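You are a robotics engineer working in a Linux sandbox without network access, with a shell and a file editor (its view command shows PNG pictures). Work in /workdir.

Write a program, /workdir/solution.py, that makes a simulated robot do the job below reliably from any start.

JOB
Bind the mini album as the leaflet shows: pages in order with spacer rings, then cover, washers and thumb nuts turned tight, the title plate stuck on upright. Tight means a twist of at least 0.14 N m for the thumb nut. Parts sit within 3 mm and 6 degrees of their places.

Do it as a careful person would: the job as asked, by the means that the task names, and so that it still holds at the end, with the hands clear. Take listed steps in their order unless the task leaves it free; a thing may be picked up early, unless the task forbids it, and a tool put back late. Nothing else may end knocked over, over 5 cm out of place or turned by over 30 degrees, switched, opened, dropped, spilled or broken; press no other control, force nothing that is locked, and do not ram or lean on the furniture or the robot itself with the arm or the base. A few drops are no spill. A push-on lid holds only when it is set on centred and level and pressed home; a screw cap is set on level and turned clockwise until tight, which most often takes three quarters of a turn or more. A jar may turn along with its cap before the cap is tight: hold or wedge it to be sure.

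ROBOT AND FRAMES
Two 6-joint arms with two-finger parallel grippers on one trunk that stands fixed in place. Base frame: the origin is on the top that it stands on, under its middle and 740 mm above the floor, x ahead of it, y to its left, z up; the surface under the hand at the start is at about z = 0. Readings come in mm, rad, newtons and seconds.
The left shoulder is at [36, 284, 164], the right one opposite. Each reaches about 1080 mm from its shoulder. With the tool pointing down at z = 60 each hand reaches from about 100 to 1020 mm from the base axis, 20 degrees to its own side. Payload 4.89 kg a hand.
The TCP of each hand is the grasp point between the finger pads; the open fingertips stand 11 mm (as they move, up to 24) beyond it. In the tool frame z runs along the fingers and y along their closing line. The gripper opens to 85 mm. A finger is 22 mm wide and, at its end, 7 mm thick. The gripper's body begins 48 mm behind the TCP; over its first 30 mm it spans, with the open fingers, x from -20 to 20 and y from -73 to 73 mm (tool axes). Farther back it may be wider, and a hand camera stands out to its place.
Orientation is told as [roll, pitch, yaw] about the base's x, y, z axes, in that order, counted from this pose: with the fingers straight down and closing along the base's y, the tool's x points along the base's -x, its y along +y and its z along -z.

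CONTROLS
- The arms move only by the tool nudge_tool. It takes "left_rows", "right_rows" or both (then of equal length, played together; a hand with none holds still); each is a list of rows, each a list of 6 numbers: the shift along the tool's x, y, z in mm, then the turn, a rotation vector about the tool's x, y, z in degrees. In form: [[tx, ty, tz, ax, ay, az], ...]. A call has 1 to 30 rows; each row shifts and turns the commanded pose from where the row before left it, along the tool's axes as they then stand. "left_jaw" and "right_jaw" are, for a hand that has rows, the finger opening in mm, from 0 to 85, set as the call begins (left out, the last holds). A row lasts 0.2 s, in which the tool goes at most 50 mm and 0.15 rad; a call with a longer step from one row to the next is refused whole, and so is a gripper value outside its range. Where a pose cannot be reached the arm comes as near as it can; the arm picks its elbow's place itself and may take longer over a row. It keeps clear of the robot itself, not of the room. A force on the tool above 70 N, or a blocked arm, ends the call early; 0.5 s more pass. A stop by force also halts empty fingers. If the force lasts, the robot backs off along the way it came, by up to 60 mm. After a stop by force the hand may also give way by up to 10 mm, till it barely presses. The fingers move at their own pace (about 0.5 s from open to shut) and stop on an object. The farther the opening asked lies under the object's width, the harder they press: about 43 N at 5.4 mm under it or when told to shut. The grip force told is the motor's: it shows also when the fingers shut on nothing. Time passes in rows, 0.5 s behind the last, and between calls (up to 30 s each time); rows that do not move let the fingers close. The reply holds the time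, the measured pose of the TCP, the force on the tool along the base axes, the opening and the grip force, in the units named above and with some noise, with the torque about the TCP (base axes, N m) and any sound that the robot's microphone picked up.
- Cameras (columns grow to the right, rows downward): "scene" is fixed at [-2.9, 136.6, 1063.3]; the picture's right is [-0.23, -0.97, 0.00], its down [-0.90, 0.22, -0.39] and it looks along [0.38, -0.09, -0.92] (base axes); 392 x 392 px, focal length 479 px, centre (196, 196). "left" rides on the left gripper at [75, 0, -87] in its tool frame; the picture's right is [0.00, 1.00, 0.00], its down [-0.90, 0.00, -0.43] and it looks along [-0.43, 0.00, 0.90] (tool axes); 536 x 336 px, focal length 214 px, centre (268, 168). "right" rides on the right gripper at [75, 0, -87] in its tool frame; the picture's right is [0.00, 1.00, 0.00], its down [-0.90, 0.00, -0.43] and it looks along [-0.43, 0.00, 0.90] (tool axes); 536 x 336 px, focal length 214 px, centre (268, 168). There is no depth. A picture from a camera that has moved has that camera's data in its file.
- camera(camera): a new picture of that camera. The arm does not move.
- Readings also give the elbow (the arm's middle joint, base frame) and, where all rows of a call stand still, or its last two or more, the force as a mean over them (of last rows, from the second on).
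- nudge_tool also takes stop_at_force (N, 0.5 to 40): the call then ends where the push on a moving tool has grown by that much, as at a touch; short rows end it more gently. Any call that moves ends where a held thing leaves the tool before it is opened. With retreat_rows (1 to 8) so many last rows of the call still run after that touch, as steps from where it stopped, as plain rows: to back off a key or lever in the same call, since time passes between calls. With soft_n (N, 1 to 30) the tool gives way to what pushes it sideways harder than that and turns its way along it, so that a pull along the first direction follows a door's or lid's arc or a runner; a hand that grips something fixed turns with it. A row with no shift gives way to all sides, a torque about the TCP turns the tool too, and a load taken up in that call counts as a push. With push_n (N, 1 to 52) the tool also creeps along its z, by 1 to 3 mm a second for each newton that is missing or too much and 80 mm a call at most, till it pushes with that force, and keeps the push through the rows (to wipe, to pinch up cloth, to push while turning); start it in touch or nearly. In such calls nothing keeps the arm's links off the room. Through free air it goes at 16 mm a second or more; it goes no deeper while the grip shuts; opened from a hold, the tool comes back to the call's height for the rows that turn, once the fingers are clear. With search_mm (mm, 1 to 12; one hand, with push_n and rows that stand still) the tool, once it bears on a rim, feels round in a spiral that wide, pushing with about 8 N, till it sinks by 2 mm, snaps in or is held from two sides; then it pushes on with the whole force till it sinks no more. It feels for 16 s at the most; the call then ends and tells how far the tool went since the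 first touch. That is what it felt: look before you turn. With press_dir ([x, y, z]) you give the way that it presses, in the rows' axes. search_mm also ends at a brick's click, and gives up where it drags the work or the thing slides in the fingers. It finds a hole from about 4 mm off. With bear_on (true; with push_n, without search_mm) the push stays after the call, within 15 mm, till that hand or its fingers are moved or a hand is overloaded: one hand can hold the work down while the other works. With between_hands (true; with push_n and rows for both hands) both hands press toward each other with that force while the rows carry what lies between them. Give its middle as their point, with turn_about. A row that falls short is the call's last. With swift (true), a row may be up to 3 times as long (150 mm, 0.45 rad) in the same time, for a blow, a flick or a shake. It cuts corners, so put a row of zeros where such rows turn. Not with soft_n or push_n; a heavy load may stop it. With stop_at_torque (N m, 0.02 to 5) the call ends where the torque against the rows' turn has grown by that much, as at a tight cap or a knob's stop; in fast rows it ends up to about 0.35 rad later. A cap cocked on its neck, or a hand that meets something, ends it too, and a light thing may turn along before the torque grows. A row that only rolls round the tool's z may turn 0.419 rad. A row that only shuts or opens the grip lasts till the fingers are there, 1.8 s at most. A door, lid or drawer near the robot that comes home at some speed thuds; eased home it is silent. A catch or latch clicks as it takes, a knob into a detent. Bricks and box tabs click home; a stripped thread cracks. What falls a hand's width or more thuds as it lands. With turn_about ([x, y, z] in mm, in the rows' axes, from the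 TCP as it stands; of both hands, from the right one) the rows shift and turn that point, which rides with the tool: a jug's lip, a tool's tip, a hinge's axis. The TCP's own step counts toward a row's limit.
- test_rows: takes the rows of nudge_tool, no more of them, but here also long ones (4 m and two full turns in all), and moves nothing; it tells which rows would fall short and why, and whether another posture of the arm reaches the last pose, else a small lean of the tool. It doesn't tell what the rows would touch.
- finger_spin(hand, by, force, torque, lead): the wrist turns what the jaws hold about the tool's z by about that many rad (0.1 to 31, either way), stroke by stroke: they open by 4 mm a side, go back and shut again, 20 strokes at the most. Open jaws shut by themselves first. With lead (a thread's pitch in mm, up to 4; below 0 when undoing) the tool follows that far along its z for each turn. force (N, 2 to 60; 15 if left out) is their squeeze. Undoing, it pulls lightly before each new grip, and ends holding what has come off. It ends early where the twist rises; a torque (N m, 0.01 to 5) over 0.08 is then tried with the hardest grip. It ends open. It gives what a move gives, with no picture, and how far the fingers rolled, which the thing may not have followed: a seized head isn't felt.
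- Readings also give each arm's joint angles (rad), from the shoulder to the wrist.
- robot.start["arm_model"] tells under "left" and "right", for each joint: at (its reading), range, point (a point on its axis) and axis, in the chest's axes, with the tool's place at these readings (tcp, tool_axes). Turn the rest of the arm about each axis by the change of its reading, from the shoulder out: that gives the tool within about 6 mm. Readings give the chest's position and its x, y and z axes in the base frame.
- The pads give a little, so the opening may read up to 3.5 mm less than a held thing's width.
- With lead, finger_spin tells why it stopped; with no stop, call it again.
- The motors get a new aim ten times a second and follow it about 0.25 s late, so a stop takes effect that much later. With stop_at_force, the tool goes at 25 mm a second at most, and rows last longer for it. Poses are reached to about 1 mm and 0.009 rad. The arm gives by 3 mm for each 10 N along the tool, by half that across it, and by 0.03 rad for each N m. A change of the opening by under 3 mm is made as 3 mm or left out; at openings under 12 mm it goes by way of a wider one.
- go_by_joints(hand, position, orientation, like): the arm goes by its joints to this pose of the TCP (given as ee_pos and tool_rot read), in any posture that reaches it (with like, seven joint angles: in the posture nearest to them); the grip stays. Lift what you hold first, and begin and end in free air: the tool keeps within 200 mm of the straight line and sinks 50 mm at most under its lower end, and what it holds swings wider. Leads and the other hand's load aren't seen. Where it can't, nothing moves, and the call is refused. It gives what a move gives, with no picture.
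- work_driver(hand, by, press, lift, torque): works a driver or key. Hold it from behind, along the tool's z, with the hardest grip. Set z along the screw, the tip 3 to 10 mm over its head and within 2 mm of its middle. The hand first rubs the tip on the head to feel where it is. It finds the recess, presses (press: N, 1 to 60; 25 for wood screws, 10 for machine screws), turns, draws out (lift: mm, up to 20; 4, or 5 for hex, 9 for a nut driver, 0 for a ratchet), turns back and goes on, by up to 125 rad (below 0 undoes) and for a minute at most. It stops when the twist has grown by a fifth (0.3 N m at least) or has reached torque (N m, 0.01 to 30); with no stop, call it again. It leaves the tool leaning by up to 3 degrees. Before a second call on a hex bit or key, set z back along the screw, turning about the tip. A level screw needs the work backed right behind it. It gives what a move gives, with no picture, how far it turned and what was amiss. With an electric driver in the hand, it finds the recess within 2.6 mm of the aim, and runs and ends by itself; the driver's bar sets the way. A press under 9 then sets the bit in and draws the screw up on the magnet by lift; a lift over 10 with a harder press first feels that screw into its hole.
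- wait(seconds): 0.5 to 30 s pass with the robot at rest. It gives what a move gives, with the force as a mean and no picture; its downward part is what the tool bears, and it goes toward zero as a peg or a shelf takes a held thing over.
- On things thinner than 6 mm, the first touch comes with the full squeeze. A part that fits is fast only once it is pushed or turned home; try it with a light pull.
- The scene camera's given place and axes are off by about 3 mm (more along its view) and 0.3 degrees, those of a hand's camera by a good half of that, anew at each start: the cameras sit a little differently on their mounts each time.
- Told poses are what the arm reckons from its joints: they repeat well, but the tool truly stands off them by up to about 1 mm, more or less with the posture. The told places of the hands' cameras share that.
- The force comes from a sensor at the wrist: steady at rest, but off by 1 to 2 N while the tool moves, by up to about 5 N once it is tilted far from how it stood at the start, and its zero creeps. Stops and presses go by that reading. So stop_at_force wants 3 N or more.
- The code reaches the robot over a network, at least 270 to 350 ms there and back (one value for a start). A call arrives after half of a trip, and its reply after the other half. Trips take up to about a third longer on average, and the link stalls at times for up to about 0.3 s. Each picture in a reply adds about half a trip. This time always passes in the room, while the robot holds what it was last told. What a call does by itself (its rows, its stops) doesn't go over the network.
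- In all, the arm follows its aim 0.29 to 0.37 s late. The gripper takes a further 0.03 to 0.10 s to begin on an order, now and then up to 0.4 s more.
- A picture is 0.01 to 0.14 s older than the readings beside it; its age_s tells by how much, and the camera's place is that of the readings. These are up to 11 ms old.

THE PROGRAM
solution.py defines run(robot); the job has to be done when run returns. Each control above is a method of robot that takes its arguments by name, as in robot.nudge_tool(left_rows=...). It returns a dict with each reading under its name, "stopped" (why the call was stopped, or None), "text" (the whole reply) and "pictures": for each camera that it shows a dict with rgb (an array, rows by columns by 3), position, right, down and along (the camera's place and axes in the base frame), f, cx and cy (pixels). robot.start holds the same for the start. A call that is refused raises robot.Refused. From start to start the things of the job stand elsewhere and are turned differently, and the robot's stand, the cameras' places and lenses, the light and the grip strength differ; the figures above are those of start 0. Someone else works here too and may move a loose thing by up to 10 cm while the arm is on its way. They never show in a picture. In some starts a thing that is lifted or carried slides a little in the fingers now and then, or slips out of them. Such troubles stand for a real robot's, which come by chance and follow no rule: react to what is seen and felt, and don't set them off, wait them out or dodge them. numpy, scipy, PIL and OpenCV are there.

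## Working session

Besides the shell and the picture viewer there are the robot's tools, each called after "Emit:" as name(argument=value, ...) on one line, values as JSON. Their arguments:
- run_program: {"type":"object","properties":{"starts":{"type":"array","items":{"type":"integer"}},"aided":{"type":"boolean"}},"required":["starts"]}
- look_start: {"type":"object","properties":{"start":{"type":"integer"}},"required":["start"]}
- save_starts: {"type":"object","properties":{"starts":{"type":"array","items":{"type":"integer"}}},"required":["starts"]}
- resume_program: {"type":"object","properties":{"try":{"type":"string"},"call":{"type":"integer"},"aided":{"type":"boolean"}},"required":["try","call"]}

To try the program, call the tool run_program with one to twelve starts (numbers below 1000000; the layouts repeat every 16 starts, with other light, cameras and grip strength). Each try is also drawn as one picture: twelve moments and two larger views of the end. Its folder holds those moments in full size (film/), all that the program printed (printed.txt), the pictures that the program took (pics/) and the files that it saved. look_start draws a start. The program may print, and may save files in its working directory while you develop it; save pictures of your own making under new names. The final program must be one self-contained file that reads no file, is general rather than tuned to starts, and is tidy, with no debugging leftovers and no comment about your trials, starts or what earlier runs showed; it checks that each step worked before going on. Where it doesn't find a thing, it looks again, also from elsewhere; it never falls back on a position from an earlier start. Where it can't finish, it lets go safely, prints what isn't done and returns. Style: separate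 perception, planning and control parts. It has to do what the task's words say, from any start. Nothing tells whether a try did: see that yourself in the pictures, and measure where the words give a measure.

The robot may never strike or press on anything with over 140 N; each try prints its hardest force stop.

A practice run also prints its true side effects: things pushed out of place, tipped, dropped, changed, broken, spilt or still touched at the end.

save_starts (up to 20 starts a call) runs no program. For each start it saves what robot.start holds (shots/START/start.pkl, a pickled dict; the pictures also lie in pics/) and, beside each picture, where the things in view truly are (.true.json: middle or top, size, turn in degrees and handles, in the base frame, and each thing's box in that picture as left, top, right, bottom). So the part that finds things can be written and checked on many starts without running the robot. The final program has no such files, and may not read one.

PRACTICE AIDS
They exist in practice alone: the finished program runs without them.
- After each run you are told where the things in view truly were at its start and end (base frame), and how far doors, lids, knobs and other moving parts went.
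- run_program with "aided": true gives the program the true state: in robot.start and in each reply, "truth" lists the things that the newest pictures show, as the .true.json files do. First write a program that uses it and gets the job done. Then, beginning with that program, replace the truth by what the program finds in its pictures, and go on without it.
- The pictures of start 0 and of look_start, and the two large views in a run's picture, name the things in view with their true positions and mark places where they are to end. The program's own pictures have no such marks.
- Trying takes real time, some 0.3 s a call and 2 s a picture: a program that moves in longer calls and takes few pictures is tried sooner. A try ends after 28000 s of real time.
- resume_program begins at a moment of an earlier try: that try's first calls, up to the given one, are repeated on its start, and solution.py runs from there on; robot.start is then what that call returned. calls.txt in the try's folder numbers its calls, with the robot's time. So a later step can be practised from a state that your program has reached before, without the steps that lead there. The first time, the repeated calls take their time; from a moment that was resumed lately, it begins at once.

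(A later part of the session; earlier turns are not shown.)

```bash
cd /workdir && cat src/c_perception.py
```

```text
# ======================================================================================
# Perception: views and the camera's mount
# ======================================================================================

COLOURS = {"wood": (0.25, 0.40), "orange": (0.72, 0.94), "green": (-0.14, 0.85), "yellow": (0.21, 0.99),
           "purple": (0.44, -0.52), "dark": (0.18, 0.04), "cream": (0.11, 0.25)}     # log(R/G), log(G/B)


@dataclass
class Calibration:
    """How a hand camera's told pose relates to the arm's readings and to where it truly sits."""
    shift: np.ndarray = field(default_factory=lambda: np.zeros(3))
    mount: Pose = field(default_factory=Pose)
    done: bool = False


class View:
    """One picture of a hand camera, with the geometry to measure in it."""

    def __init__(self, picture, tcp, jaw, calibration):
        self.rgb = np.ascontiguousarray(picture["rgb"], np.uint8)
        self.tone = self.rgb.astype(np.float32)
        self.f = picture["f"]
        self.centre = np.array([picture["cx"], picture["cy"]]) - 0.5
        self.told = Pose(picture["position"], np.column_stack([picture[k] for k in ("right", "down", "along")]))
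        self.tcp, self.jaw, self.calibration = np.array(tcp, float), jaw, calibration

    @property
    def camera(self):
        return self.told @ self.calibration.mount + self.calibration.shift

    @property
    def tool(self):
        return self.told @ CAMERA_ON_TOOL.inv() + self.calibration.shift

    def project(self, points):
        local = self.camera.inv()(points)
        return self.centre + self.f * local[..., :2] / np.maximum(local[..., 2:], 1e-3)

    def rays(self, pixels):
        """Unit directions through pixels, in the camera's own axes."""
        return unit(np.column_stack([(pixels - self.centre) / self.f, np.ones(len(pixels))]))

    def free(self):
        """Mask of the pixels that the hand itself doesn't cover."""
        mask = np.full(self.rgb.shape[:2], 255, np.uint8)
        for side in (-1, 1):
            rims = [[(x, side * y, z) for x in (-half, half) for y in (inner, outer)]
                    for z, half, inner, outer in finger_sections(self.jaw)]
            for a, b in zip(rims, rims[1:]):
                corners = np.clip(self.project(self.tool(a + b)), -4000, 4000)
                cv2.fillConvexPoly(mask, cv2.convexHull(np.int32(corners.round())), 0)
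        mask[PALM_ROW:] = 0
        return cv2.erode(mask, np.ones((3, 3), np.uint8), borderValue=0)

    def shows(self, point):
        column, row = self.project(point).round().astype(int)
        return 0 <= row < self.free.shape[0] and 0 <= column < self.free.shape[1] and self.free[row, column] > 0

    def on_plane(self, pixels, z):
        """Where the rays through pixels meet a level plane."""
        camera = self.camera
        rays = self.rays(np.asarray(pixels, float)) @ camera.R.T
        return camera.p + rays * ((z - camera.p[2]) / np.minimum(rays[:, 2], -1e-3))[:, None]

    def colours(self):
        """Number of the nearest entry of COLOURS for each pixel."""
        red, green, blue = np.moveaxis(np.log(cv2.GaussianBlur(self.tone, None, 0.8) + 12), 2, 0)
        gaps = np.array([(red - green - a) ** 2 + (green - blue - b) ** 2 for a, b in COLOURS.values()])
        is_dim = green < np.median(green[self.free > 0]) - 0.1
        gaps[list(COLOURS).index("dark")] += ~is_dim
        gaps[list(COLOURS).index("cream")] += is_dim
        return gaps.argmin(0)

    def sample(self, image, pixels, how=cv2.INTER_LINEAR):
        return cv2.remap(image, np.float32(pixels), None, how)


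def match_views(views):
    """Feature matches between all pairs of views, as (view numbers, rays) for either end."""
    sift = cv2.SIFT_create(contrastThreshold=0.015, enable_precise_upscale=True)
    found = []
    for view in views:
        grey = cv2.cvtColor(view.rgb, cv2.COLOR_RGB2GRAY)
        grey = np.uint8(np.clip(grey * (120.0 / max(np.median(grey), 20)), 0, 255))
        keys, looks = sift.detectAndCompute(grey, cv2.erode(view.free, np.ones((11, 11), np.uint8)))
        found.append((view.rays(np.array([k.pt for k in keys]).reshape(-1, 2)), looks))
    matches = []
    for i, j in itertools.combinations(range(len(views)), 2):
        (rays_i, looks_i), (rays_j, looks_j) = found[i], found[j]
        if min(len(rays_i), len(rays_j)) > 5:
            matches += [(i, j, *rays_i[a.queryIdx], *rays_j[a.trainIdx])
                        for a, b in cv2.BFMatcher().knnMatch(looks_i, looks_j, k=2) if a.distance < 0.7 * b.distance]
    matches = np.array(matches).reshape(-1, 8)
    return (matches[:, 0].astype(int), matches[:, 2:5]), (matches[:, 1].astype(int), matches[:, 5:8])


def crossing(o1, d1, o2, d2):
    """For pairs of rays: their gap, the sine of their angle, and how far along each they pass one another."""
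    normal = np.cross(d1, d2)
    sine = np.linalg.norm(normal, axis=1) + 1e-9
    range1, range2 = [(np.cross(o2 - o1, d) * normal).sum(1) / sine ** 2 for d in (d2, d1)]
    return ((o2 - o1) * normal).sum(1) / sine, sine, range1, range2


def calibrate(views):
    """Find the camera's mount that makes matched rays meet; tells whether that worked."""
    ends = match_views(views)
    places, axes = np.array([v.told.p for v in views]), np.array([v.told.R for v in views])

    def misses(x, keep):
        (o1, d1), (o2, d2) = [(places[n[keep]] + axes[n[keep]] @ x[:3],
                               np.einsum("nij,nj->ni", axes[n[keep]], rays[keep] @ spin(x[3:]).T)) for n, rays in ends]
        gap, sine, range1, range2 = crossing(o1, d1, o2, d2)
        pixels = gap / (np.hypot(range1, range2) + 1) * views[0].f
        return pixels, sine, np.minimum(range1, range2), o1[:, 2] + d1[:, 2] * range1

    x = np.zeros(6)
    for limit in (5.0, 1.0):
        pixels, sine, distance, height = misses(x, slice(None))
        keep = (abs(pixels) < limit) & (sine > 0.15) & (distance > 80) & (height > -15) & (height < 280)
        if keep.sum() < 150:
            return False
        x = least_squares(lambda y: np.r_[misses(y, keep)[0], y[:3] / 12, y[3:] / 0.02], x,
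                          loss="cauchy", f_scale=limit / 5, x_scale=[1, 1, 1, 0.004, 0.004, 0.004]).x
    calibration = views[0].calibration
    calibration.shift = calibration.shift + np.mean([v.tcp - v.tool.p for v in views], axis=0)
    calibration.mount, calibration.done = Pose(x[:3], spin(x[3:])), True
    return True


# ======================================================================================
# Perception: fitting a part's edges to pictures
# ======================================================================================

FAINT_EDGE = 0.025      # relative change per pixel below which an edge counts as grain


@dataclass(eq=False)
class Sighting:
    """A part's measured pose, and the share of each edge group that the pictures bear out."""
    kind: Kind
    pose: Pose
    shares: dict = field(default_factory=dict)
    seen: float = 0.0           # how much of the part lay in view, summed over the pictures

    @property
    def middle(self):
        return self.pose((0, 0, self.kind.size[2] / 2))

    @property
    def is_level(self):
        return self.pose.tilt < 1

    @property
    def heights(self):
        """Heights of its lowest and its highest point."""
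        reach = abs(self.pose.R[2]) * self.kind.size / 2
        reach = reach[2] + (math.hypot(*reach[:2]) if self.kind.is_round else reach[:2].sum())
        return self.middle[2] - reach, self.middle[2] + reach

    def top_at(self, point):
        """Height of its upper face at a point over it."""
        x, y, _ = self.pose.inv()(point)
        tops = [c for middle, a, b, c in self.kind.boxes if abs(x - middle) < a / 2 + 2 and abs(y) < b / 2 + 2]
        return self.pose((x, y, max(tops)))[2] if tops else self.heights[1]

    @property
    def landmarks(self):
        """The middle of its top, and of a page's holes."""
        holes = [(-self.kind.seat_x, y, self.kind.rise) for y in (-POST_Y, POST_Y) if self.kind in PAGES]
        return self.pose([(0, 0, self.kind.size[2]), *holes])

    @property
    def score(self):
        return float(np.mean(list(self.shares.values()))) if self.shares else 0.0


def measure_edges(view, kind, pose, span, skip):
    """Search across each of a part's edge samples for the picture's edge.

    Returns for the samples in view: their groups, the offsets (px), the edge strengths and how
    each offset changes with a small shift and turn of the part in its own axes.
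    """
    placed = view.camera.inv() @ pose
    edges = kind.edges_seen_from(placed.inv().p)
    local = placed(edges["point"])
    depth = np.maximum(local[:, 2:], 1.0)
    pixels = view.centre + view.f * local[:, :2] / depth
    slopes = view.f / depth[:, None] * (placed.R.T[None, :, :2] - placed.R[2][None, :, None] * (local / depth)[:, None, :2])
    along = unit(np.einsum("ni,nij->nj", edges["tangent"], slopes))
    across = along[:, ::-1] * [1, -1]
    across *= np.sign(np.einsum("ni,nij,nj->n", edges["normal"], slopes, across))[:, None]

    steps = np.arange(-math.ceil(2 * span) - 2, math.ceil(2 * span) + 3) / 2
    line = pixels[:, None] + steps[:, None] * across[:, None]
    free = view.sample(view.free, line, cv2.INTER_NEAREST) > 0
    inside = free[:, abs(steps) <= 1.5].all(1) & (edges["group"] != skip)
    left, middle, right = (view.sample(view.tone, line + s * along[:, None], cv2.INTER_CUBIC) for s in (-0.8, 0, 0.8))
    profile = (left + middle + right) / 3
    fall = profile[:, :-2] - profile[:, 2:]
    change, sideways = np.linalg.norm(fall, axis=2), np.linalg.norm(left - right, axis=2)[:, 1:-1] / 1.6
    strength = change / (np.linalg.norm(profile.mean(1), axis=1)[:, None] + 30)
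    strength *= (edges["contrast"][:, None] * fall.sum(2) >= 0) & free[:, 1:-1]

    before, here, after = strength[:, :-2], strength[:, 1:-1], strength[:, 2:]
    merit = here * (here >= before) * (here > after) / (1 + (steps[2:-2] / span) ** 2)
    pick = np.arange(len(edges)), merit.argmax(1)
    bend = np.maximum(2 * here[pick] - before[pick] - after[pick], 1e-6)
    offsets = steps[2:-2][pick[1]] + np.clip((after[pick] - before[pick]) / bend, -1, 1) / 4
    is_edge = (merit[pick] > 0) & (sideways < 0.7 * change)[:, 1:-1][pick]
    pull = np.einsum("nij,nj->ni", slopes, across)
    jacobian = np.hstack([pull, np.cross(edges["point"], pull)])
    return edges["group"][inside], offsets[inside], (here[pick] * is_edge)[inside], jacobian[inside]


def fit(kind, guess, views, slack, spans=(4, 3, 2, 2), skip=""):
    """Refine a part's pose; slack says how far it may be off along and about its own axes."""
    stiffness = 1 / np.maximum(np.r_[slack[:3], np.radians(slack[3:])], 1e-5) ** 2
    pose = guess
    if not views:
        return Sighting(kind, guess)
    for span in (*spans, 2.5):
        groups, offsets, strengths, jacobian = map(
            np.concatenate, zip(*[measure_edges(view, kind, pose, span, skip) for view in views]))
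        if len(groups) < 8:
            return Sighting(kind, guess)
        moved = guess.inv() @ pose
        moved = np.r_[moved.p, spin_vector(moved.R)]
        trust = np.clip(strengths / (3 * FAINT_EDGE), 0, 1) ** 2
        step = np.zeros(6)
        for scale in (span, span / 2, span / 3, span / 4):
            weights = trust / (1 + ((offsets - jacobian @ step) / scale) ** 2) ** 2
            step = np.linalg.solve((jacobian.T * weights) @ jacobian + np.diag(stiffness),
                                   (jacobian.T * weights) @ offsets - stiffness * moved)
        pose = pose @ Pose(step[:3], spin(step[3:]))
    tolerance = 0.8 + kind.waviness * np.linalg.norm(jacobian[:, :3], axis=1)
    agrees = (abs(offsets - jacobian @ step) < tolerance) & (strengths > FAINT_EDGE)
    shares = {str(g): float(agrees[groups == g].mean()) for g in set(groups) if (groups == g).sum() >= 6}
    return Sighting(kind, pose, shares, len(groups) / sum(map(len, kind.edges)))


# ======================================================================================
# Perception: finding things
# ======================================================================================

def is_coloured(view, names):
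    return np.float32(np.isin(view.colours, [list(COLOURS).index(name) for name in names.split()]) & (view.free > 0))


def colour_blobs(view, kind, top, leeway=0.0):
    """Places and headings of patches that have a kind's colour and about its size at a height."""
    mask = np.uint8(is_coloured(view, kind.colour))
    if kind in (PLATE, NUT):
        mask = cv2.morphologyEx(mask, cv2.MORPH_CLOSE, np.ones((3, 3), np.uint8))
    for contour in cv2.findContours(mask, cv2.RETR_LIST, cv2.CHAIN_APPROX_SIMPLE)[0]:
        if cv2.contourArea(cv2.convexHull(contour)) < 30:
            continue
        (x, y), (a, b), angle = cv2.minAreaRect(np.float32(view.on_plane(contour[:, 0], top)[:, :2]))
        if abs(min(a, b) / kind.size[0] - 0.97) < 0.33 + leeway and abs(max(a, b) / kind.size[1] - 0.97) < 0.23 + leeway:
            yield np.array([x, y, top]), 0.0 if kind.is_round else wrap(angle + (90 if a > b else 0), 180)


def plan_view(view, image, middle, half, z, how=cv2.INTER_LINEAR):
    """An image of a view, redrawn as a level square seen from above: x by columns, y by rows, 1 mm each."""
    camera = view.camera.inv()
    lens = np.array([[view.f, 0, view.centre[0]], [0, view.f, view.centre[1]], [0, 0, 1]])
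    warp = lens @ np.column_stack([camera.R[:, 0], camera.R[:, 1], camera((middle[0] - half, middle[1] - half, z))])
    return cv2.warpPerspective(image, warp, (2 * half, 2 * half), flags=how | cv2.WARP_INVERSE_MAP)


def peaks(response, floor, view, middle, half, z):
    """Places of a plan's local maxima that the view doesn't see at too flat an angle."""
    rows, columns = np.nonzero((response > floor) & (response == cv2.dilate(response, np.ones((11, 11), np.uint8))))
    points = np.column_stack([middle[0] - half + columns, middle[1] - half + rows, np.full(len(rows), z)])
    return points[np.linalg.norm((points - view.camera.p)[:, :2], axis=1) < 1.6 * (view.camera.p[2] - z)]


def dark_holes(view, middle, half, z):
    """Places where a small dark spot lies in a wood or brass coloured face."""
    light = np.log(np.maximum(plan_view(view, view.tone[..., :2].mean(2), middle, half, z, cv2.INTER_CUBIC), 0) + 12)
    light = cv2.GaussianBlur(light, None, 0.9)
    face = plan_view(view, is_coloured(view, "wood yellow cream"), middle, half, z)
    around = [np.roll(light, (round(5.2 * math.sin(a)), round(5.2 * math.cos(a))), (0, 1))
              for a in np.arange(8) * np.pi / 4]
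    return peaks((np.min(around, axis=0) - light) * (cv2.blur(face, (13, 13)) > 0.7), 0.09, view, middle, half, z)


def best_views(views, point, count=5):
    """The views that show a point from nearest by."""
    return sorted((v for v in views if v.shows(point)), key=lambda v: np.linalg.norm(v.camera.p - point))[:count]


def find_board(views):
    """The board's pose, found from the back cover that is fixed on it; None if it isn't seen."""
    guesses = [flat(p - (0, 0, BACK.size[2]), yaw) @ BACK_ON_BOARD.inv()
               for view in views for p, yaw in colour_blobs(view, BACK, BOARD.size[2] + BACK.size[2])]
    fits = [fit(BOARD, guess, views, (10, 10, 0, 0, 0, 3), spans=(9, 6, 4, 2)) for guess in guesses]
    best = max(fits, key=lambda s: s.score * min(s.seen, 0.4), default=None)
    return best.pose if best and best.score > 0.6 and best.seen > 0.25 else None


def refine_board(board, views):
    """The board's heading from its long edges, and its place from the crisper outline of the back cover."""
    board = fit(BOARD, board, views, (10, 10, 0, 0, 0, 3)).pose
    back = fit(BACK, board @ BACK_ON_BOARD, best_views(views, board.p, 8), (3, 3, 0, 0, 0, 0))
    return back.pose @ BACK_ON_BOARD.inv()


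def surface_height(board, point):
    """Height of the board or of the table under a point."""
    x, y, _ = board.inv()(point)
    return board.p[2] + BOARD.size[2] * (abs(x) < BOARD.size[0] / 2 and abs(y) < BOARD.size[1] / 2)


def behind_leaflet(board, view, point):
    """Whether the leaflet, with its drawings of the parts, is what a view shows at a point."""
    eye, far = board.inv()([view.camera.p, point])
    ahead = [(p[0] - LEAFLET_FOOT) * LEAFLET_HEIGHT - p[2] * LEAFLET_RUN for p in (eye, far)]
    if ahead[0] >= 0 or ahead[1] <= 0:
        return False
    return abs((eye + (far - eye) * ahead[0] / (ahead[0] - ahead[1]))[1]) < LEAFLET_HALF_WIDTH + 3


def plate_bands(plate, views):
    """Mean light along a plate's length in bands that lie 0.5 mm apart, from 16 mm below its middle to 16 above."""
    grid = np.stack(np.meshgrid(np.arange(-16, 16.1, 0.5), np.arange(-21, 21.1, 0.5), [PLATE.size[2]], indexing="ij"), -1)
    return sum(view.sample(view.tone, view.project(plate(grid[:, :, 0]))).mean((1, 2)) for view in views)


def is_upright(plate, views):
    """Whether the title reads upright in the plate's frame: its tall letters leave the top band lighter."""
    light = plate_bands(plate, views)
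    return light[35:40].mean() > light[25:30].mean()


def fills_frame(plate, views):
    """Whether a light label lies in the frame on the dark cover, whose edges alone look much the same."""
    light = plate_bands(plate, views)
    return light[18:47].mean() > 1.4 * light[:4].mean()


def turned_upright(part, views):
    """A part's sighting with a plate's ends told apart by its title."""
    if part.kind is PLATE and not is_upright(part.pose, views):
        part.pose = part.pose @ flat((0, 0, 0), 180)
    return part


def headings(kind, yaw):
    """The headings to try for a part whose long edges run along a direction."""
    return [yaw] if kind.is_round or kind is PLATE else [yaw, yaw + 180]


def best_of(sightings):
    return max(sightings, key=operator.attrgetter("score"))


def fit_flat_part(kind, yaw, place, floor, views):
    """Best fit of a part that lies on the floor or on a pedestal, either way round."""
    slack = (6, 6, 4, 0, 0, 0 if kind.is_round else 8)
    return turned_upright(best_of(fit(kind, flat((*place[:2], floor + lift), heading), views, slack, spans=(6, 4, 3, 2))
                                  for lift in (PEDESTAL, 0) for heading in headings(kind, yaw)), views)


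def turned_over(kind, pose):
    return pose @ Pose((0, 0, kind.size[2]), turn("x", 180))


def fit_lying_disc(place, floor, views):
    """Best fit of a ring or a nut that lies on one of its faces with its hole at a place."""
    pose = flat((*place[:2], floor))
    return best_of(fit(kind, guess, views, (3, 3, 3, 0, 0, 0))
                   for kind, guess in ((RING, pose), (NUT, pose), (NUT, turned_over(NUT, pose))))


def fit_stray(kind, yaw, place, views):
    """Best fit of a part that may lean any way, with its middle, or a ring's hole, near a place."""
    tilts = {RING: (45, 90), NUT: (45, 90, 135, 180)}.get(kind, (18,))
    leans = [np.eye(3)] + [turn("z", toward) @ turn("y", tilt) @ turn("z", -toward)
                           for tilt in tilts for toward in range(0, 360, 40 if tilt == 90 else 60)]
    swivel = 8 * (not kind.is_round)
    origin = Pose((0, 0, -{RING: 8, NUT: 7, PLATE: 6}.get(kind, 3)))
    fits = [fit(kind, Pose(place, lean @ turn("z", heading)) @ origin, views, (5, 5, 5, 25, 25, swivel), spans=(5, 3))
            for lean in leans for heading in headings(kind, yaw)]
    best = best_of(fit(kind, s.pose, views, (3, 3, 3, 15, 15, swivel)) for s in sorted(fits, key=lambda s: -s.score)[:4])
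    if kind.tilt(best.pose) < (10 if kind.is_round else 2.5):
        level = flat(best.middle - (0, 0, kind.size[2] / 2), best.pose.yaw)
        best = fit(kind, level, views, (3, 3, 3, 0, 0, swivel))
    elif kind.tilt(best.pose) < best.pose.tilt:
        best.pose = turned_over(kind, best.pose)
    return turned_upright(best, views)


def fit_again(part, views, spans=(4, 3, 2, 2)):
    """A part's pose measured anew near where it was seen; two views also tell which way up a lying nut is."""
    kind, lean = part.kind, 10 * (1 < part.pose.tilt < 179)
    guesses = [part.pose] + [turned_over(kind, part.pose)] * (kind is NUT and not lean and len(views) > 1)
    return best_of(fit(kind, guess, views, (4, 4, 1 + lean / 5, lean, lean, 4 * (not kind.is_round)), spans)
                   for guess in guesses)


def fit_in_hand(kind, hold, view):
    """Where a held part sits in the tool's frame, given about where it should."""
    part = fit(kind, view.tool @ hold, [view], (2, 2, 0, 0, 0, 0 if kind.is_round else 0.5), spans=(5, 3, 2, 2))
    part.pose = view.tool.inv() @ part.pose
    return part


def covers(sighting, point, margin=2.0):
    """Whether a point lies over a part's footprint."""
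    x, y, _ = flat(sighting.middle, sighting.pose.yaw).inv()(point)
    size = sighting.kind.size
    if sighting.kind.is_round:
        return math.hypot(x, y) < size[0] / 2 + margin
    return abs(x) < size[0] / 2 + margin and abs(y) < size[1] / 2 + margin


def is_sure(sighting, least=0.6):
    return sighting.score > least and sighting.seen > 0.6 and min(sighting.shares.values()) > least - 0.2


def clusters(points, reach=5.0):
    """Middles and sizes of the groups that points form, the largest first."""
    groups = []
    for near in sorted(np.linalg.norm(points[:, None] - points, axis=2) < reach, key=lambda row: -row.sum()):
        middle = points[near].mean(0)
        if all(np.linalg.norm(middle - other) > reach for other, _ in groups):
            groups.append((middle, near.sum()))
    return groups


class Search:
    """A search for loose parts in some views of a square around a point, apart from the known things."""

    def __init__(self, views, board, middle, half, known):
        self.views, self.board, self.middle, self.half = views, board, middle, half
        self.known, self.found = list(known), []
        self.top = board.p[2] + BOARD.size[2]

    def witnesses(self, point):
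        return best_views([v for v in self.views if not behind_leaflet(self.board, v, point)], point)

    def is_new(self, point, may_lie_on_top=False):
        return max(abs(point[:2] - self.middle[:2])) < self.half and not any(
            covers(s, point) and not (may_lie_on_top and point[2] > s.top_at(point) + 0.5) for s in self.known + self.found)

    def accept(self, sightings, least, may_lie_on_top=False):
        for sighting in sorted(sightings, key=lambda s: -s.score):
            if is_sure(sighting, least) and self.is_new(sighting.middle, may_lie_on_top):
                self.found.append(sighting)

    def fits(self, fit_part, places):
        return [fit_part(p, surface_height(self.board, p), self.witnesses(p))
                for p in places if self.is_new(p) and self.witnesses(p)]

    def marks(self, kind, z, leeway=0.0):
        """Eyes, spots on a level plane and headings of what looks like a kind's colour, or a ring's hole."""
        for view in self.views:
            spots = (colour_blobs(view, kind, z, leeway) if kind.colour else
                     [(spot, 0.0) for spot in dark_holes(view, self.middle, self.half + 20, z)])
            yield from ((view.camera.p, spot, yaw) for spot, yaw in spots
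                        if not behind_leaflet(self.board, view, spot - (0, 0, z)))

    def find_flat_parts(self, kind):
        for _, spot, yaw in self.marks(kind, self.top + PEDESTAL / 2 + kind.rise):
            self.accept(self.fits(functools.partial(fit_flat_part, kind, yaw), [spot]), 0.55)

    def find_lying_discs(self):
        holes = [eye + (spot - eye) * (surface_height(self.board, spot) + 9 - eye[2]) / (spot - eye)[2]
                 for eye, spot, _ in self.marks(RING, self.top + 5) if self.is_new(spot)]
        places = [place for place, votes in clusters(np.reshape(holes, (-1, 3)))[:80] if len(self.witnesses(place)) <= 3 * votes]
        self.accept(self.fits(fit_lying_disc, places), 0.6)

    def is_explained(self, eye, spot):
        """Whether a line of sight meets the middle or a hole of a known part."""
        marks = np.concatenate([s.landmarks for s in self.known + self.found])
        return np.linalg.norm(np.cross(marks - eye, unit(spot - eye)), axis=1).min() < 4.5

    def find_strays(self, kind):
        """Parts that lean, stand on their rim or lie on other things, from where the rays to their marks meet."""
        marks = [mark for mark in self.marks(kind, self.top + 10, leeway=0.35) if not self.is_explained(*mark[:2])]
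        eyes, spots = np.reshape([mark[:2] for mark in marks], (-1, 2, 3)).transpose(1, 0, 2)
        rays, (i, j) = unit(spots - eyes), np.triu_indices(len(marks), 1)
        gap, sine, along, _ = crossing(eyes[i], rays[i], eyes[j], rays[j])
        points, reach = eyes[i] + rays[i] * along[:, None], 5.0 if kind.is_round else 12.0
        points = points[(abs(gap) < 0.4 * reach) & (sine > 0.15) & (points[:, 2] > 0) & (points[:, 2] < STUD_TOP + 25)]
        groups = sorted(clusters(points, reach), key=lambda group: group[0][2] / 8 - group[1])
        places = [p for p, _ in groups if self.is_new(p, True) and len(self.witnesses(p)) > 1][:40 if kind.is_round else 8]
        fits = [fit_stray(kind, min(marks, key=lambda m: apart(m[1], p))[2], p, self.witnesses(p)) for p in places]
        self.accept([s for s in fits if s.heights[0] > surface_height(self.board, s.middle) - 6],
                    0.78 if kind is PLATE else 0.6, True)

    def run(self, kinds, strays):
        """The parts of some kinds that lie as they were laid out, or else the strays."""
        for kind in kinds:
            if strays:
                self.find_strays(kind)
            elif not isinstance(kind, Cylinder):
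                self.find_flat_parts(kind)
        if not strays and (RING in kinds or NUT in kinds):
            self.find_lying_discs()
        return self.found
```

```bash
cd /workdir && cat src/d_planning.py src/e_control.py
```

```text
# ======================================================================================
# Planning: free space
# ======================================================================================

TRAVEL_HEIGHT = 122.0       # TCP height at which the fingers and their load clear the posts
JAW_ROOM = 11.0             # how much wider than a part the fingers stand around it
JOINT_ROOM = 88.0           # how far the middles of the arm's joints keep from the walls and the leaflet


@dataclass
class Block:
    """An upright obstacle whose footprint is a rectangle with rounded corners."""
    pose: Pose
    half: tuple
    top: float
    radius: float = 0.0
    margin: float = 5.0         # the room that the hand likes to leave around it
    is_certain: bool = True

    def distance(self, points):
        """How far beside it the nearest of those points stays that don't pass over it."""
        beyond = abs(self.pose.inv()(points[points[:, 2] < self.top + 0.5])[:, :2]) - self.half + self.radius
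        gaps = np.linalg.norm(np.maximum(beyond, 0), axis=1) + np.minimum(beyond.max(1), 0) - self.radius
        return gaps.min(initial=np.inf)


def blocks_around(part):
    kind, half = part.kind, np.array(part.kind.size[:2]) / 2
    if part.is_level and kind.boxes:
        return [Block(part.pose @ Pose((x, 0, 0)), (a / 2, b / 2), part.pose.p[2] + height) for x, a, b, height in kind.boxes]
    return [Block(flat(part.middle, part.pose.yaw), half, part.heights[1], radius=half[0] * kind.is_round)]


def blocks_under(part):
    """The blocks that a flat part is laid out on: two bars under a long one, else one under its middle."""
    half, top = np.array(part.kind.size[:2]) / 2, part.pose.p[2]
    if half[1] > 50:
        return [Block(part.pose @ Pose((0, y, 0)), (half[0] - 7, 6), top) for y in (-30, 30)]
    return [Block(part.pose, half - 4, top)]


@functools.lru_cache
def hand_points(jaw):
    """Points on the fingers, the gripper's body, the camera and the wrist, in the tool's frame."""
    def grid(xs, ys, z):
        return [(x, y, z) for x in xs for y in ys]

    points = []
    for z, half, inner, outer in finger_sections(jaw)[:-1]:
        points += grid(np.linspace(-half, half, 5), (-outer, -inner, inner, outer), z)
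    points += grid((-20, 0, 20), np.linspace(-73, 73, 7), -48) + grid((50, 75, 102), (-25, 0, 25), -66)
    points += [(radius * math.cos(a), radius * math.sin(a), z)
               for radius, z in ((45, -78), (66, -190)) for a in np.arange(12) * np.pi / 6]
    return np.array(points)


def lowest_point(pose, jaw):
    return pose(hand_points(jaw))[:, 2].min()


class Layout:
    """What is known of the workplace: the board, what stands around it, and the loose and the bound parts."""

    def __init__(self, board):
        self.board = board
        back = board @ BACK_ON_BOARD
        self.loose, self.bound = [], [Sighting(BACK, back)]
        self.doubted = []       # places where a close look didn't bear out a sighting
        self.fixtures = [Block(board, np.array(BOARD.size[:2]) / 2, BOARD.size[2], margin=3),
                         *(Block(back @ Pose((x * i, y * j, 0)), half, back.p[2] + 5, margin=3)
                           for x, y, *half in JIG_STOPS for i in (-1, 1) for j in (-1, 1)),
                         *(Block(back @ Pose((-BACK.seat_x, y, 0)), (4, 4), STUD_TOP + 4, radius=4) for y in (-POST_Y, POST_Y)),
                         Block(board @ Pose((WALL_X + 200, 0, 0)), (200, 1000), 2000, margin=20)]
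        for top in np.arange(10, LEAFLET_HEIGHT + 10, 10):
            depth = WALL_X - LEAFLET_FOOT - LEAFLET_RUN * (top - 10) / LEAFLET_HEIGHT
            self.fixtures.append(Block(board @ Pose((WALL_X - depth / 2, 0, 0)), (depth / 2, LEAFLET_HALF_WIDTH + 3), top, margin=10))
        for side in (-1, 1):        # other people's things lie beside the board
            self.fixtures.append(Block(board @ Pose((0, side * 500, 0)), (220, 135), 120, margin=10, is_certain=False))

    def height_of(self, part):
        """How high a part's middle lies over the place that it would have flat on the floor."""
        return part.middle[2] - part.kind.size[2] / 2 - surface_height(self.board, part.middle)

    def is_on_pedestal(self, part):
        return part.is_level and not isinstance(part.kind, Cylinder) and abs(self.height_of(part) - PEDESTAL) < 3

    def is_in_the_way(self, part):
        return any(covers(other, part.middle, 10) for other in self.loose + self.bound if other is not part)

    def is_plausible(self, part):
        """Whether something known bears a part, and close looks haven't belied it there twice."""
        foot = np.array([(*part.middle[:2], part.heights[0] - 5)])
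        is_borne = foot[0, 2] < 0 or any(b.is_certain and b.distance(foot) < part.kind.size[1] / 2 for b in self.obstacles())
        return is_borne and sum(apart(part.middle, place) < 6 for place in self.doubted) < 2

    def add(self, part):
        self.loose.append(part)
        if self.is_on_pedestal(part):
            self.fixtures += blocks_under(part)

    def obstacles(self, without=None):
        return self.fixtures + [block for part in self.loose + self.bound if part is not without for block in blocks_around(part)]

    def has_room_for_arm(self, side, pose):
        x, y, z = self.board.inv()(arm_joints(side, pose)).T
        slope = math.atan2(LEAFLET_HEIGHT, LEAFLET_RUN)
        off_leaflet = np.hypot(np.maximum(z * math.cos(slope) - (x - LEAFLET_FOOT) * math.sin(slope), 0),
                               np.maximum(abs(y) - LEAFLET_HALF_WIDTH, 0))
        return min(WALL_X - x.max(), y.min() - WALL_Y, off_leaflet.min()) > JOINT_ROOM

    @property
    def home(self):
        return tool((*self.board.p[:2], 170))

    def route(self, start, goal):
        """Up, across and down again, keeping in front of the leaflet on the way."""
        ends = [pose.at_height(max(pose.p[2], TRAVEL_HEIGHT)) for pose in (start, goal)]
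        gates = [pose + self.board.R[:, 0] * min(0, LEAFLET_FOOT - 25 - self.board.inv()(pose.p)[0]) for pose in ends]
        return [ends[0], *gates, ends[1], goal]


def crowding(pose, jaw, blocks):
    """How badly the hand would be hemmed in at a pose; infinite where it would touch something."""
    points, cost = pose(hand_points(jaw)), 0.0
    for block in blocks:
        distance = block.distance(points)
        if distance < 0.7 and block.is_certain:
            return math.inf
        cost += max(0.0, 1 - distance / block.margin) * (10 if block.is_certain else 1)
    return cost


# ======================================================================================
# Planning: where to look from, how to grasp, where to set down
# ======================================================================================

# Views of the workplace: x and y of the target on the board, distance, yaw, lean, roll.
ALBUM_ORBIT = [(0, 0, 300, 0, 0, 0), (10, 0, 200, -60, 0, 0), (10, 0, 200, -120, 0, 0), (10, 0, 210, 0, -25, 0),
               (10, 0, 200, 0, 0, 20), (10, 0, 200, 0, 15, -20), (10, 0, 200, 60, 0, 0), (10, 0, 200, 120, 0, 0),
               (-20, 250, 310, 90, 15, 0)]
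SURVEY = [ALBUM_ORBIT[0], (-170, 0, 300, 0, -25, 0), (-170, -170, 300, -20, -25, 0), (-20, -250, 310, -90, 15, 0),
          (150, -260, 320, -60, 15, 0), *ALBUM_ORBIT[1:-1], (-150, 200, 320, 120, 15, 0), ALBUM_ORBIT[-1],
          (150, 260, 320, 60, 15, 0)]
SECOND_SURVEY = [(x, y, 240, yaw, lean, 0) for x, y, yaw, lean in (
    (100, 130, 0, 0), (110, 300, 45, 10), (220, 290, 80, 10), (-30, 330, 30, -10), (-130, 230, 0, -30),
    (-230, 130, 0, -35), (-90, 80, 0, -10), (-220, -40, 0, -30), (-90, -100, 0, -10), (-200, -200, -20, -25),
    (-60, -300, -45, 0), (110, -300, -60, 10), (220, -290, -80, 10), (100, -130, 0, 0), (90, 0, 0, 0))]
OVERVIEWS = [tool((380, 40, 320)), tool((380, 160, 340)), tool((380, -80, 340)), tool((450, 40, 380), lean=10)]


def look_pose(target, distance, yaw=0.0, lean=0.0, roll=0.0):
    """Tool pose whose camera has a point in the clear part of its picture."""
    R = tool((0, 0, 0), yaw, lean, roll).R
    return Pose(np.asarray(target) - R @ (CAMERA_ON_TOOL.p + distance * CLEAR_GAZE), R)


def survey_poses(board, views):
    return [look_pose(board((x, y, BOARD.size[2])), *rest) for x, y, *rest in views]


def search_poses(layout, point):
    """Poses with room for the hand from which the surroundings of a point are seen."""
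    target = (*point[:2], BOARD.size[2])
    poses = [look_pose(target, 250, yaw, lean) for yaw, lean in
             ((-70, 10), (-35, -20), (0, 10), (0, -25), (35, -20), (70, 10), (115, 20))]
    return [pose for pose in poses if crowding(pose + (0, 0, -20), 85, layout.fixtures) < 1]


def album_poses(album, level):
    """Two poses from which the top of the stack is seen from almost straight above."""
    return [tool(album((30, y, max(level + 80, TRAVEL_HEIGHT))), album.yaw) for y in (28, -28)]


def park_pose(side, swing=0.0):
    """An arm's waiting pose, high up; a swing inward takes its shoulder out of the other arm's way."""
    x, y, _ = turn("z", -swing) @ (430, -133, 0)
    sign = 1 if side == "left" else -1
    return tool((60 + x, sign * (420 + y), 600), -sign * swing)


@dataclass(eq=False)
class Grasp:
    """A way to take a part: the tool's yaw and lean, and how far toward the camera the part lies in the fingers."""
    part: Sighting
    floor: float
    yaw: float
    lean: float = 0.0
    shift: float = 0.0
    miss: tuple = (0, 0, 0)     # how far off its planned pose the tool stood when the fingers closed

    @property
    def opening(self):
        return self.part.kind.grip_width + JAW_ROOM

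    @property
    def is_square(self):
        """Whether the tool stands at right angles to the part's face."""
        return not isinstance(self.part.kind, Cylinder) or (self.part.is_level and not self.lean)

    @property
    def frame(self):
        """The part's pose, with a round one counted as turned with the tool."""
        part = self.part
        return part.pose @ flat((0, 0, 0), (self.yaw - part.pose.yaw) * (part.kind.is_round and self.is_square))

    @property
    def pose(self):
        kind, frame = self.part.kind, self.frame
        if self.is_square:
            heading = 0 if kind.is_round else math.copysign(90, wrap(self.yaw - frame.yaw))
            pose = frame @ tool((kind.grip_x, 0, kind.grip_tips + tip_length(kind.grip_width)), heading)
        else:
            pose = tool(self.part.middle, self.yaw, self.lean)
        pose = pose @ Pose((-self.shift, 0, 0))
        too_low = max(0.0, self.floor + 1.3 - lowest_point(pose, kind.grip_width))
        return pose @ Pose((0, 0, too_low / pose.R[2, 2]))

    @property
    def hold(self):
        """The part's pose in the tool's frame."""
        return (self.pose @ Pose(self.miss)).inv() @ self.frame

    @property
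    def laying_lean(self):
        """The tool's lean at which the part, when it is let go, comes nearest to falling the right way up."""
        return min((0, -20, 20, -45), key=lambda lean: self.laid_tilt(lean) + abs(lean) / 10)

    def laid_tilt(self, lean):
        return max(35.0, self.part.kind.tilt(tool((0, 0, 0), lean=lean) @ self.hold))

    @property
    def suits_album(self):
        """A ring has to sit toward the pads' front edge, which else would meet the page's photo."""
        is_centred = 1 <= self.shift <= 4 if self.part.kind is RING else self.shift == 0
        return is_centred and self.is_square

    def look_poses(self, is_cramped):
        return [self.pose @ Pose((0 if is_cramped else -45, 0, -95)), self.pose + (0, 0, 35)]


def grasp_options(part):
    """The yaws and leans that a part can be taken with, each with the shifts to try."""
    kind = part.kind
    if not kind.is_round:
        return [(wrap(part.pose.yaw + side), 0, (0,)) for side in (90, -90)]
    if isinstance(kind, Cylinder) and 15 < part.pose.tilt < 165:
        axis = math.degrees(math.atan2(part.pose.R[1, 2], part.pose.R[0, 2]))
        return [(wrap(axis + aside + about), 0, range(-8, 9, 2)) for aside in (0, -10, 10, -20, 20) for about in (0, 180)]
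    shifts = (1.5, 4, -5, 6.5, -8, 8) if kind is RING else (0, -4, 4, -8, 8)
    options = [(yaw, 0, shifts) for yaw in range(-165, 166, 15)]
    if isinstance(kind, Cylinder):      # leaning pads reach low only at one corner
        leans = (-18, 18, 35) if part.pose.tilt > 90 else (-18, 18)
        options += [(yaw, lean, np.copysign((7, 2), lean)) for lean in leans for yaw in range(-150, 151, 30)]
    return options


def plan_grasps(layout, part):
    """For each yaw and lean that leaves the hand room, the best grasp of a part; the best of all first."""
    blocks, ground = layout.obstacles(without=part), surface_height(layout.board, part.middle)
    floors = [ground] + [part.heights[0]] * int(part.heights[0] > ground + 3)

    def cost(grasp):
        return (crowding(grasp.pose, grasp.opening, blocks) + abs(grasp.yaw - 1) / 60 + abs(grasp.lean) / 3
                + 0.7 * abs(grasp.shift) + 15 * (not grasp.suits_album) + 20 * abs(grasp.hold.R[1, 2])
                + grasp.laid_tilt(grasp.laying_lean) + 5 * (grasp.floor > ground))

    ranked = [min(((cost(g), g) for g in (Grasp(part, floor, yaw, lean, shift) for floor in floors for shift in shifts)), key=first)
              for yaw, lean, shifts in grasp_options(part)]
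    return [grasp for price, grasp in sorted(ranked, key=first) if price < math.inf]


def plan_set_downs(layout, grasp):
    """Tool poses that leave a held part lying: on the pedestal that it came from, or on a free spot of the board."""
    kind, hold = grasp.part.kind, grasp.hold
    if layout.is_on_pedestal(grasp.part):
        return [grasp.pose]
    blocks, ranked = layout.obstacles(), []
    for yaw in (0,) if kind.is_round else (math.copysign(90, grasp.yaw), 0):
        R = tool((0, 0, 0), yaw, grasp.laying_lean).R
        held = Sighting(kind, Pose(R=R) @ hold)
        lowest = min(lowest_point(Pose(R=R), kind.grip_width), held.heights[0])
        rim = held.pose(kind.edges_seen_from(np.array([0, 0, 1000.0]))["point"][::3]) * (1, 1, 0)
        for x, y in itertools.product(range(-110, 111, 20), range(-190, 191, 20)):
            spot = layout.board((x, y, BOARD.size[2] + 1)) - held.middle * (1, 1, 0)
            room = min(block.distance(spot + rim) for block in blocks)
            pose = Pose(spot - (0, 0, lowest), R)
            ranked.append((crowding(pose, grasp.opening, blocks) - min(room, 42) + math.hypot(x + 70, y) / 30, pose))
    return [pose for cost, pose in sorted(ranked, key=first)[:12] if cost < math.inf]


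# ======================================================================================
# Control: one arm
# ======================================================================================

STILL = [0.0] * 6
MOST_ROWS = 30
GIVE = 0.25         # mm that the arm yields along the tool for each newton


class Mishap(Exception):
    """Something went wrong that another attempt may mend."""


class Arm:
    """Moves an arm through poses of the base frame, keeping track of its commanded pose."""

    def __init__(self, robot, side):
        self.robot, self.side, self.reply = robot, side, robot.start
        self.aim = self.pose
        self.calibration = Calibration()

    def reading(self, name):
        return self.reply[f"{self.side}_{name}"]

    @property
    def pose(self):
        return Pose(self.reading("ee_pos"), Rotation.from_euler("xyz", self.reading("tool_rot")).as_matrix() @ FINGERS_DOWN)

    @property
    def opening(self):
        return self.reading("gripper_width")

    def look(self):
        picture = self.robot.camera(camera=self.side)["pictures"][self.side]
        return View(picture, self.pose.p, self.opening, self.calibration)

    def rows_along(self, path, step=45.0, swing=0.13):
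        """Rows that lead through poses in straight lines; large turns go by way of yaw 0, not of 180."""
        rows, start = [], self.aim
        for goal in path:
            halfway = [tool((start.p + goal.p) / 2, (start.yaw + goal.yaw) / 2)] * (abs(start.yaw - goal.yaw) > 150)
            for end in halfway + [goal]:
                shift, twist = start.R.T @ (end.p - start.p), spin_vector(start.R.T @ end.R)
                count = math.ceil(max(np.linalg.norm(shift) / step, np.linalg.norm(twist) / swing) - 1e-6)
                rows += [np.r_[spin(twist * i / count).T @ shift / count, np.degrees(twist) / count].tolist()
                         for i in range(count)]
                start = end
        return rows or [STILL]

    def can_reach(self, *path):
        try:
            reply = self.robot.test_rows(**{f"{self.side}_rows": self.rows_along(path, 400, 1.5)})
        except self.robot.Refused:
            return False
        return "every row is in reach" in reply["text"]

    def play(self, rows, jaw=None, **options):
        """Run rows; gives the reason if they were stopped."""
        if jaw is not None:
            options[f"{self.side}_jaw"] = float(np.clip(jaw, 0, 85))
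        for n in range(0, len(rows), MOST_ROWS):
            self.reply = self.robot.nudge_tool(**{f"{self.side}_rows": rows[n:n + MOST_ROWS]}, **options)
            if self.reply["stopped"]:
                break
        return self.reply["stopped"]

    def give_up_move(self, reason):
        self.aim = self.pose
        raise Mishap(f"the {self.side} arm stopped: {reason}")

    def move(self, *path, jaw=None, step=45.0):
        """Go through poses where nothing is to be touched."""
        goal = path[-1]
        for way in (path, [goal]):
            stop = self.play(self.rows_along(way, step) + [STILL], jaw)
            error, twist = self.pose.p - goal.p, spin_vector(self.pose.R @ goal.R.T)
            miss = max(*abs(error), *abs(twist) * 100)
            if stop or not 3 < miss < 8 or np.linalg.norm(self.reading("ft_force")) > 7:
                break
            self.aim = self.pose
        if stop or miss > 3:
            self.give_up_move(stop or "it fell short")
        gain = 0.2 * (np.linalg.norm(self.reading("ft_force")) < 2.5)
        self.aim = Pose(goal.p + gain * error, spin(gain * twist) @ goal.R)

    def lower(self, z, step=0.6, force=3.0):
        """Go straight down to a height, by steps that set the pace; tells whether something was touched."""
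        if z > self.aim.p[2]:
            return False
        stop = self.play(self.rows_along([self.aim.at_height(z)], step), stop_at_force=force)
        if stop and "as much" not in stop:
            self.give_up_move(stop)
        self.aim = self.aim.at_height(self.pose.p[2] if stop else z)
        return bool(stop)

    def set_jaw(self, opening):
        if self.play([STILL] * 3, opening):
            self.aim = self.pose

    def push(self, rows, force):
        """Run rows that end where they began while bearing down with a force."""
        stop = self.play(rows, push_n=force)
        if stop:
            self.give_up_move(stop)
        self.aim = self.aim.at_height(self.pose.p[2] - GIVE * force)

    def bear_down(self, depth):
        """Press for a while by aiming under the surface that the tool touches; gives the force."""
        deep = self.aim + (0, 0, -depth)
        stop = self.play(self.rows_along([deep], 0.8) + [STILL] * 17)
        if stop:
            self.give_up_move(stop)
        self.aim = deep
        return self.reading("ft_force")[2]

    def weigh(self):
        """The downward force on the tool at rest."""
        self.play([STILL] * 4)
        return -self.reading("ft_force")[2]

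    def spin(self, pitch, home):
        """Turn a nut clockwise stroke by stroke, then the open hand back to a pose; tells whether the twist rose."""
        self.reply = self.robot.finger_spin(hand=self.side, by=31, force=15, torque=0.2, lead=pitch)
        stop, wound = self.reply["stopped"], 90 - wrap(self.pose.yaw + 90)
        self.play([[0, 0, 0, 0, 0, -wound / 15]] * 15)
        self.aim = self.pose
        self.move(home)
        return bool(stop)


# ======================================================================================
# Control: handling the parts
# ======================================================================================

FIRM_GRIP = 16.0
WIGGLE_RADII = (1.2, 1.6, 2.2, 2.8, 1.6, 3.4, 2.2, 1.2)
SEAT_LEEWAY = 1.1
ASTRIDE = 12.0      # opening at which the fingertips stand on either side of a post
THREAD_PITCH = 0.8
BEARING_TWIST, FINAL_TWIST = 0.16, 0.25     # N m
STICKING_DEPTH, LEAST_STICKING_FORCE = 9.0, 8.0


def is_gripping(arm, kind):
    return abs(arm.opening - kind.grip_width) < 2


def take(arm, grasp):
    """Lower the open fingers around a part, close them and check that it is between them."""
    pose, kind = grasp.pose, grasp.part.kind
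    arm.move(pose + (0, 0, kind.size[2] + 8))
    if arm.lower(pose.p[2], step=2.0, force=5) and arm.aim.p[2] > pose.p[2] + 1:
        raise Mishap("the fingers met something on their way down")
    if kind is PLATE:
        arm.set_jaw(kind.grip_width + 4)
    for squeeze in kind.squeezes:
        arm.set_jaw(kind.grip_width - squeeze)
        if arm.reading("grip_force") > FIRM_GRIP:
            break
    if not is_gripping(arm, kind):
        arm.set_jaw(grasp.opening)
        raise Mishap("the fingers didn't close on it")
    grasp.miss = pose.inv()(arm.pose.p) * (1, 0, 1)


def let_go(arm, kind):
    arm.set_jaw(kind.grip_width + 8)
    arm.move(arm.aim @ Pose((0, 0, -25)))


def wiggle(arm, radius):
    """Circle under a light push, so that a part caught on a post's end or shoulder drops over it."""
    t = np.arange(21)
    spiral = np.minimum(t / 18 * radius, (20 - t) / 2)[:, None] * np.column_stack([np.cos(0.9 * t), np.sin(0.9 * t)])
    arm.push([[*shift, 0, 0, 0, 0] for shift in np.diff(spiral, axis=0).tolist()], 2.5)


def check_grip(arm, kind):
    if not is_gripping(arm, kind):
        raise Mishap("it has left the fingers")


def slide_on(arm, kind, ledges, seat):
    """Lower the held part over the posts, past ledges that it may catch on, to its seat; all are TCP heights."""
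    weight, leeway = arm.weigh(), SEAT_LEEWAY
    for radius in WIGGLE_RADII:
        any(arm.lower(z + 2.5, step=2.5, force=5) or arm.lower(z - 3.5) for z in (*ledges, seat))
        check_grip(arm, kind)
        gap = arm.aim.p[2] - seat
        if gap < leeway:
            return
        leeway += 0.9 * (gap < 4)
        wiggle(arm, radius)
    caught = arm.aim
    arm.move(caught + (0, 0, 4))
    if arm.weigh() - weight < 0.8:
        raise Mishap("it doesn't slide down the posts")
    arm.lower(caught.p[2])      # the album hangs on it, so it has taken hold


def rub_down(arm, pose):
    """Rub down what has caught on a post, with the fingertips astride it; at a pose they meet it when it is seated."""
    for radius in WIGGLE_RADII[:3]:
        if not arm.lower(pose.p[2] - 1, step=1.2) or arm.aim.p[2] < pose.p[2] + SEAT_LEEWAY:
            return
        wiggle(arm, radius)


def twist(arm, pose, torque):
    """Grip a nut hard and give it one slow stroke; tells whether the twist rose to a torque."""
    arm.move(pose @ Pose(R=turn("z", -30)), jaw=NUT.grip_width + JAW_ROOM)
    arm.set_jaw(0)
    stop = arm.play([[0, 0, 0, 0, 0, 2.0]] * MOST_ROWS, stop_at_torque=torque) if is_gripping(arm, NUT) else None
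    arm.aim = arm.pose
    arm.set_jaw(NUT.grip_width + JAW_ROOM)
    return "torque grew" in (stop or "")


def tighten(arm, pose):
    """Turn a nut till it bears, and on to the final twist or as far as the pads hold; tells whether it bore."""
    if not any(twist(arm, pose, BEARING_TWIST) for _ in range(3)):
        return False
    twist(arm, pose, FINAL_TWIST)
    return True


def press_on(arm, point, yaw):
    """Press on a point with one fingertip's edge, and come off it slowly: glue clings to a flat tip that lifts fast."""
    _, _, _, edge = finger_sections(0)[0]
    pose = tool(point, yaw, roll=8) @ Pose((0, edge, -tip_length(0)))
    arm.move(pose + (0, 0, 12), jaw=0)
    is_pressed = arm.lower(pose.p[2] + 3, step=2.5) or arm.lower(pose.p[2] - 3)
    is_pressed = is_pressed and arm.bear_down(STICKING_DEPTH) > LEAST_STICKING_FORCE
    arm.move(pose + (0, 0, 2), step=0.3)
    if not is_pressed:
        raise Mishap("it wasn't felt under the fingertip")
```

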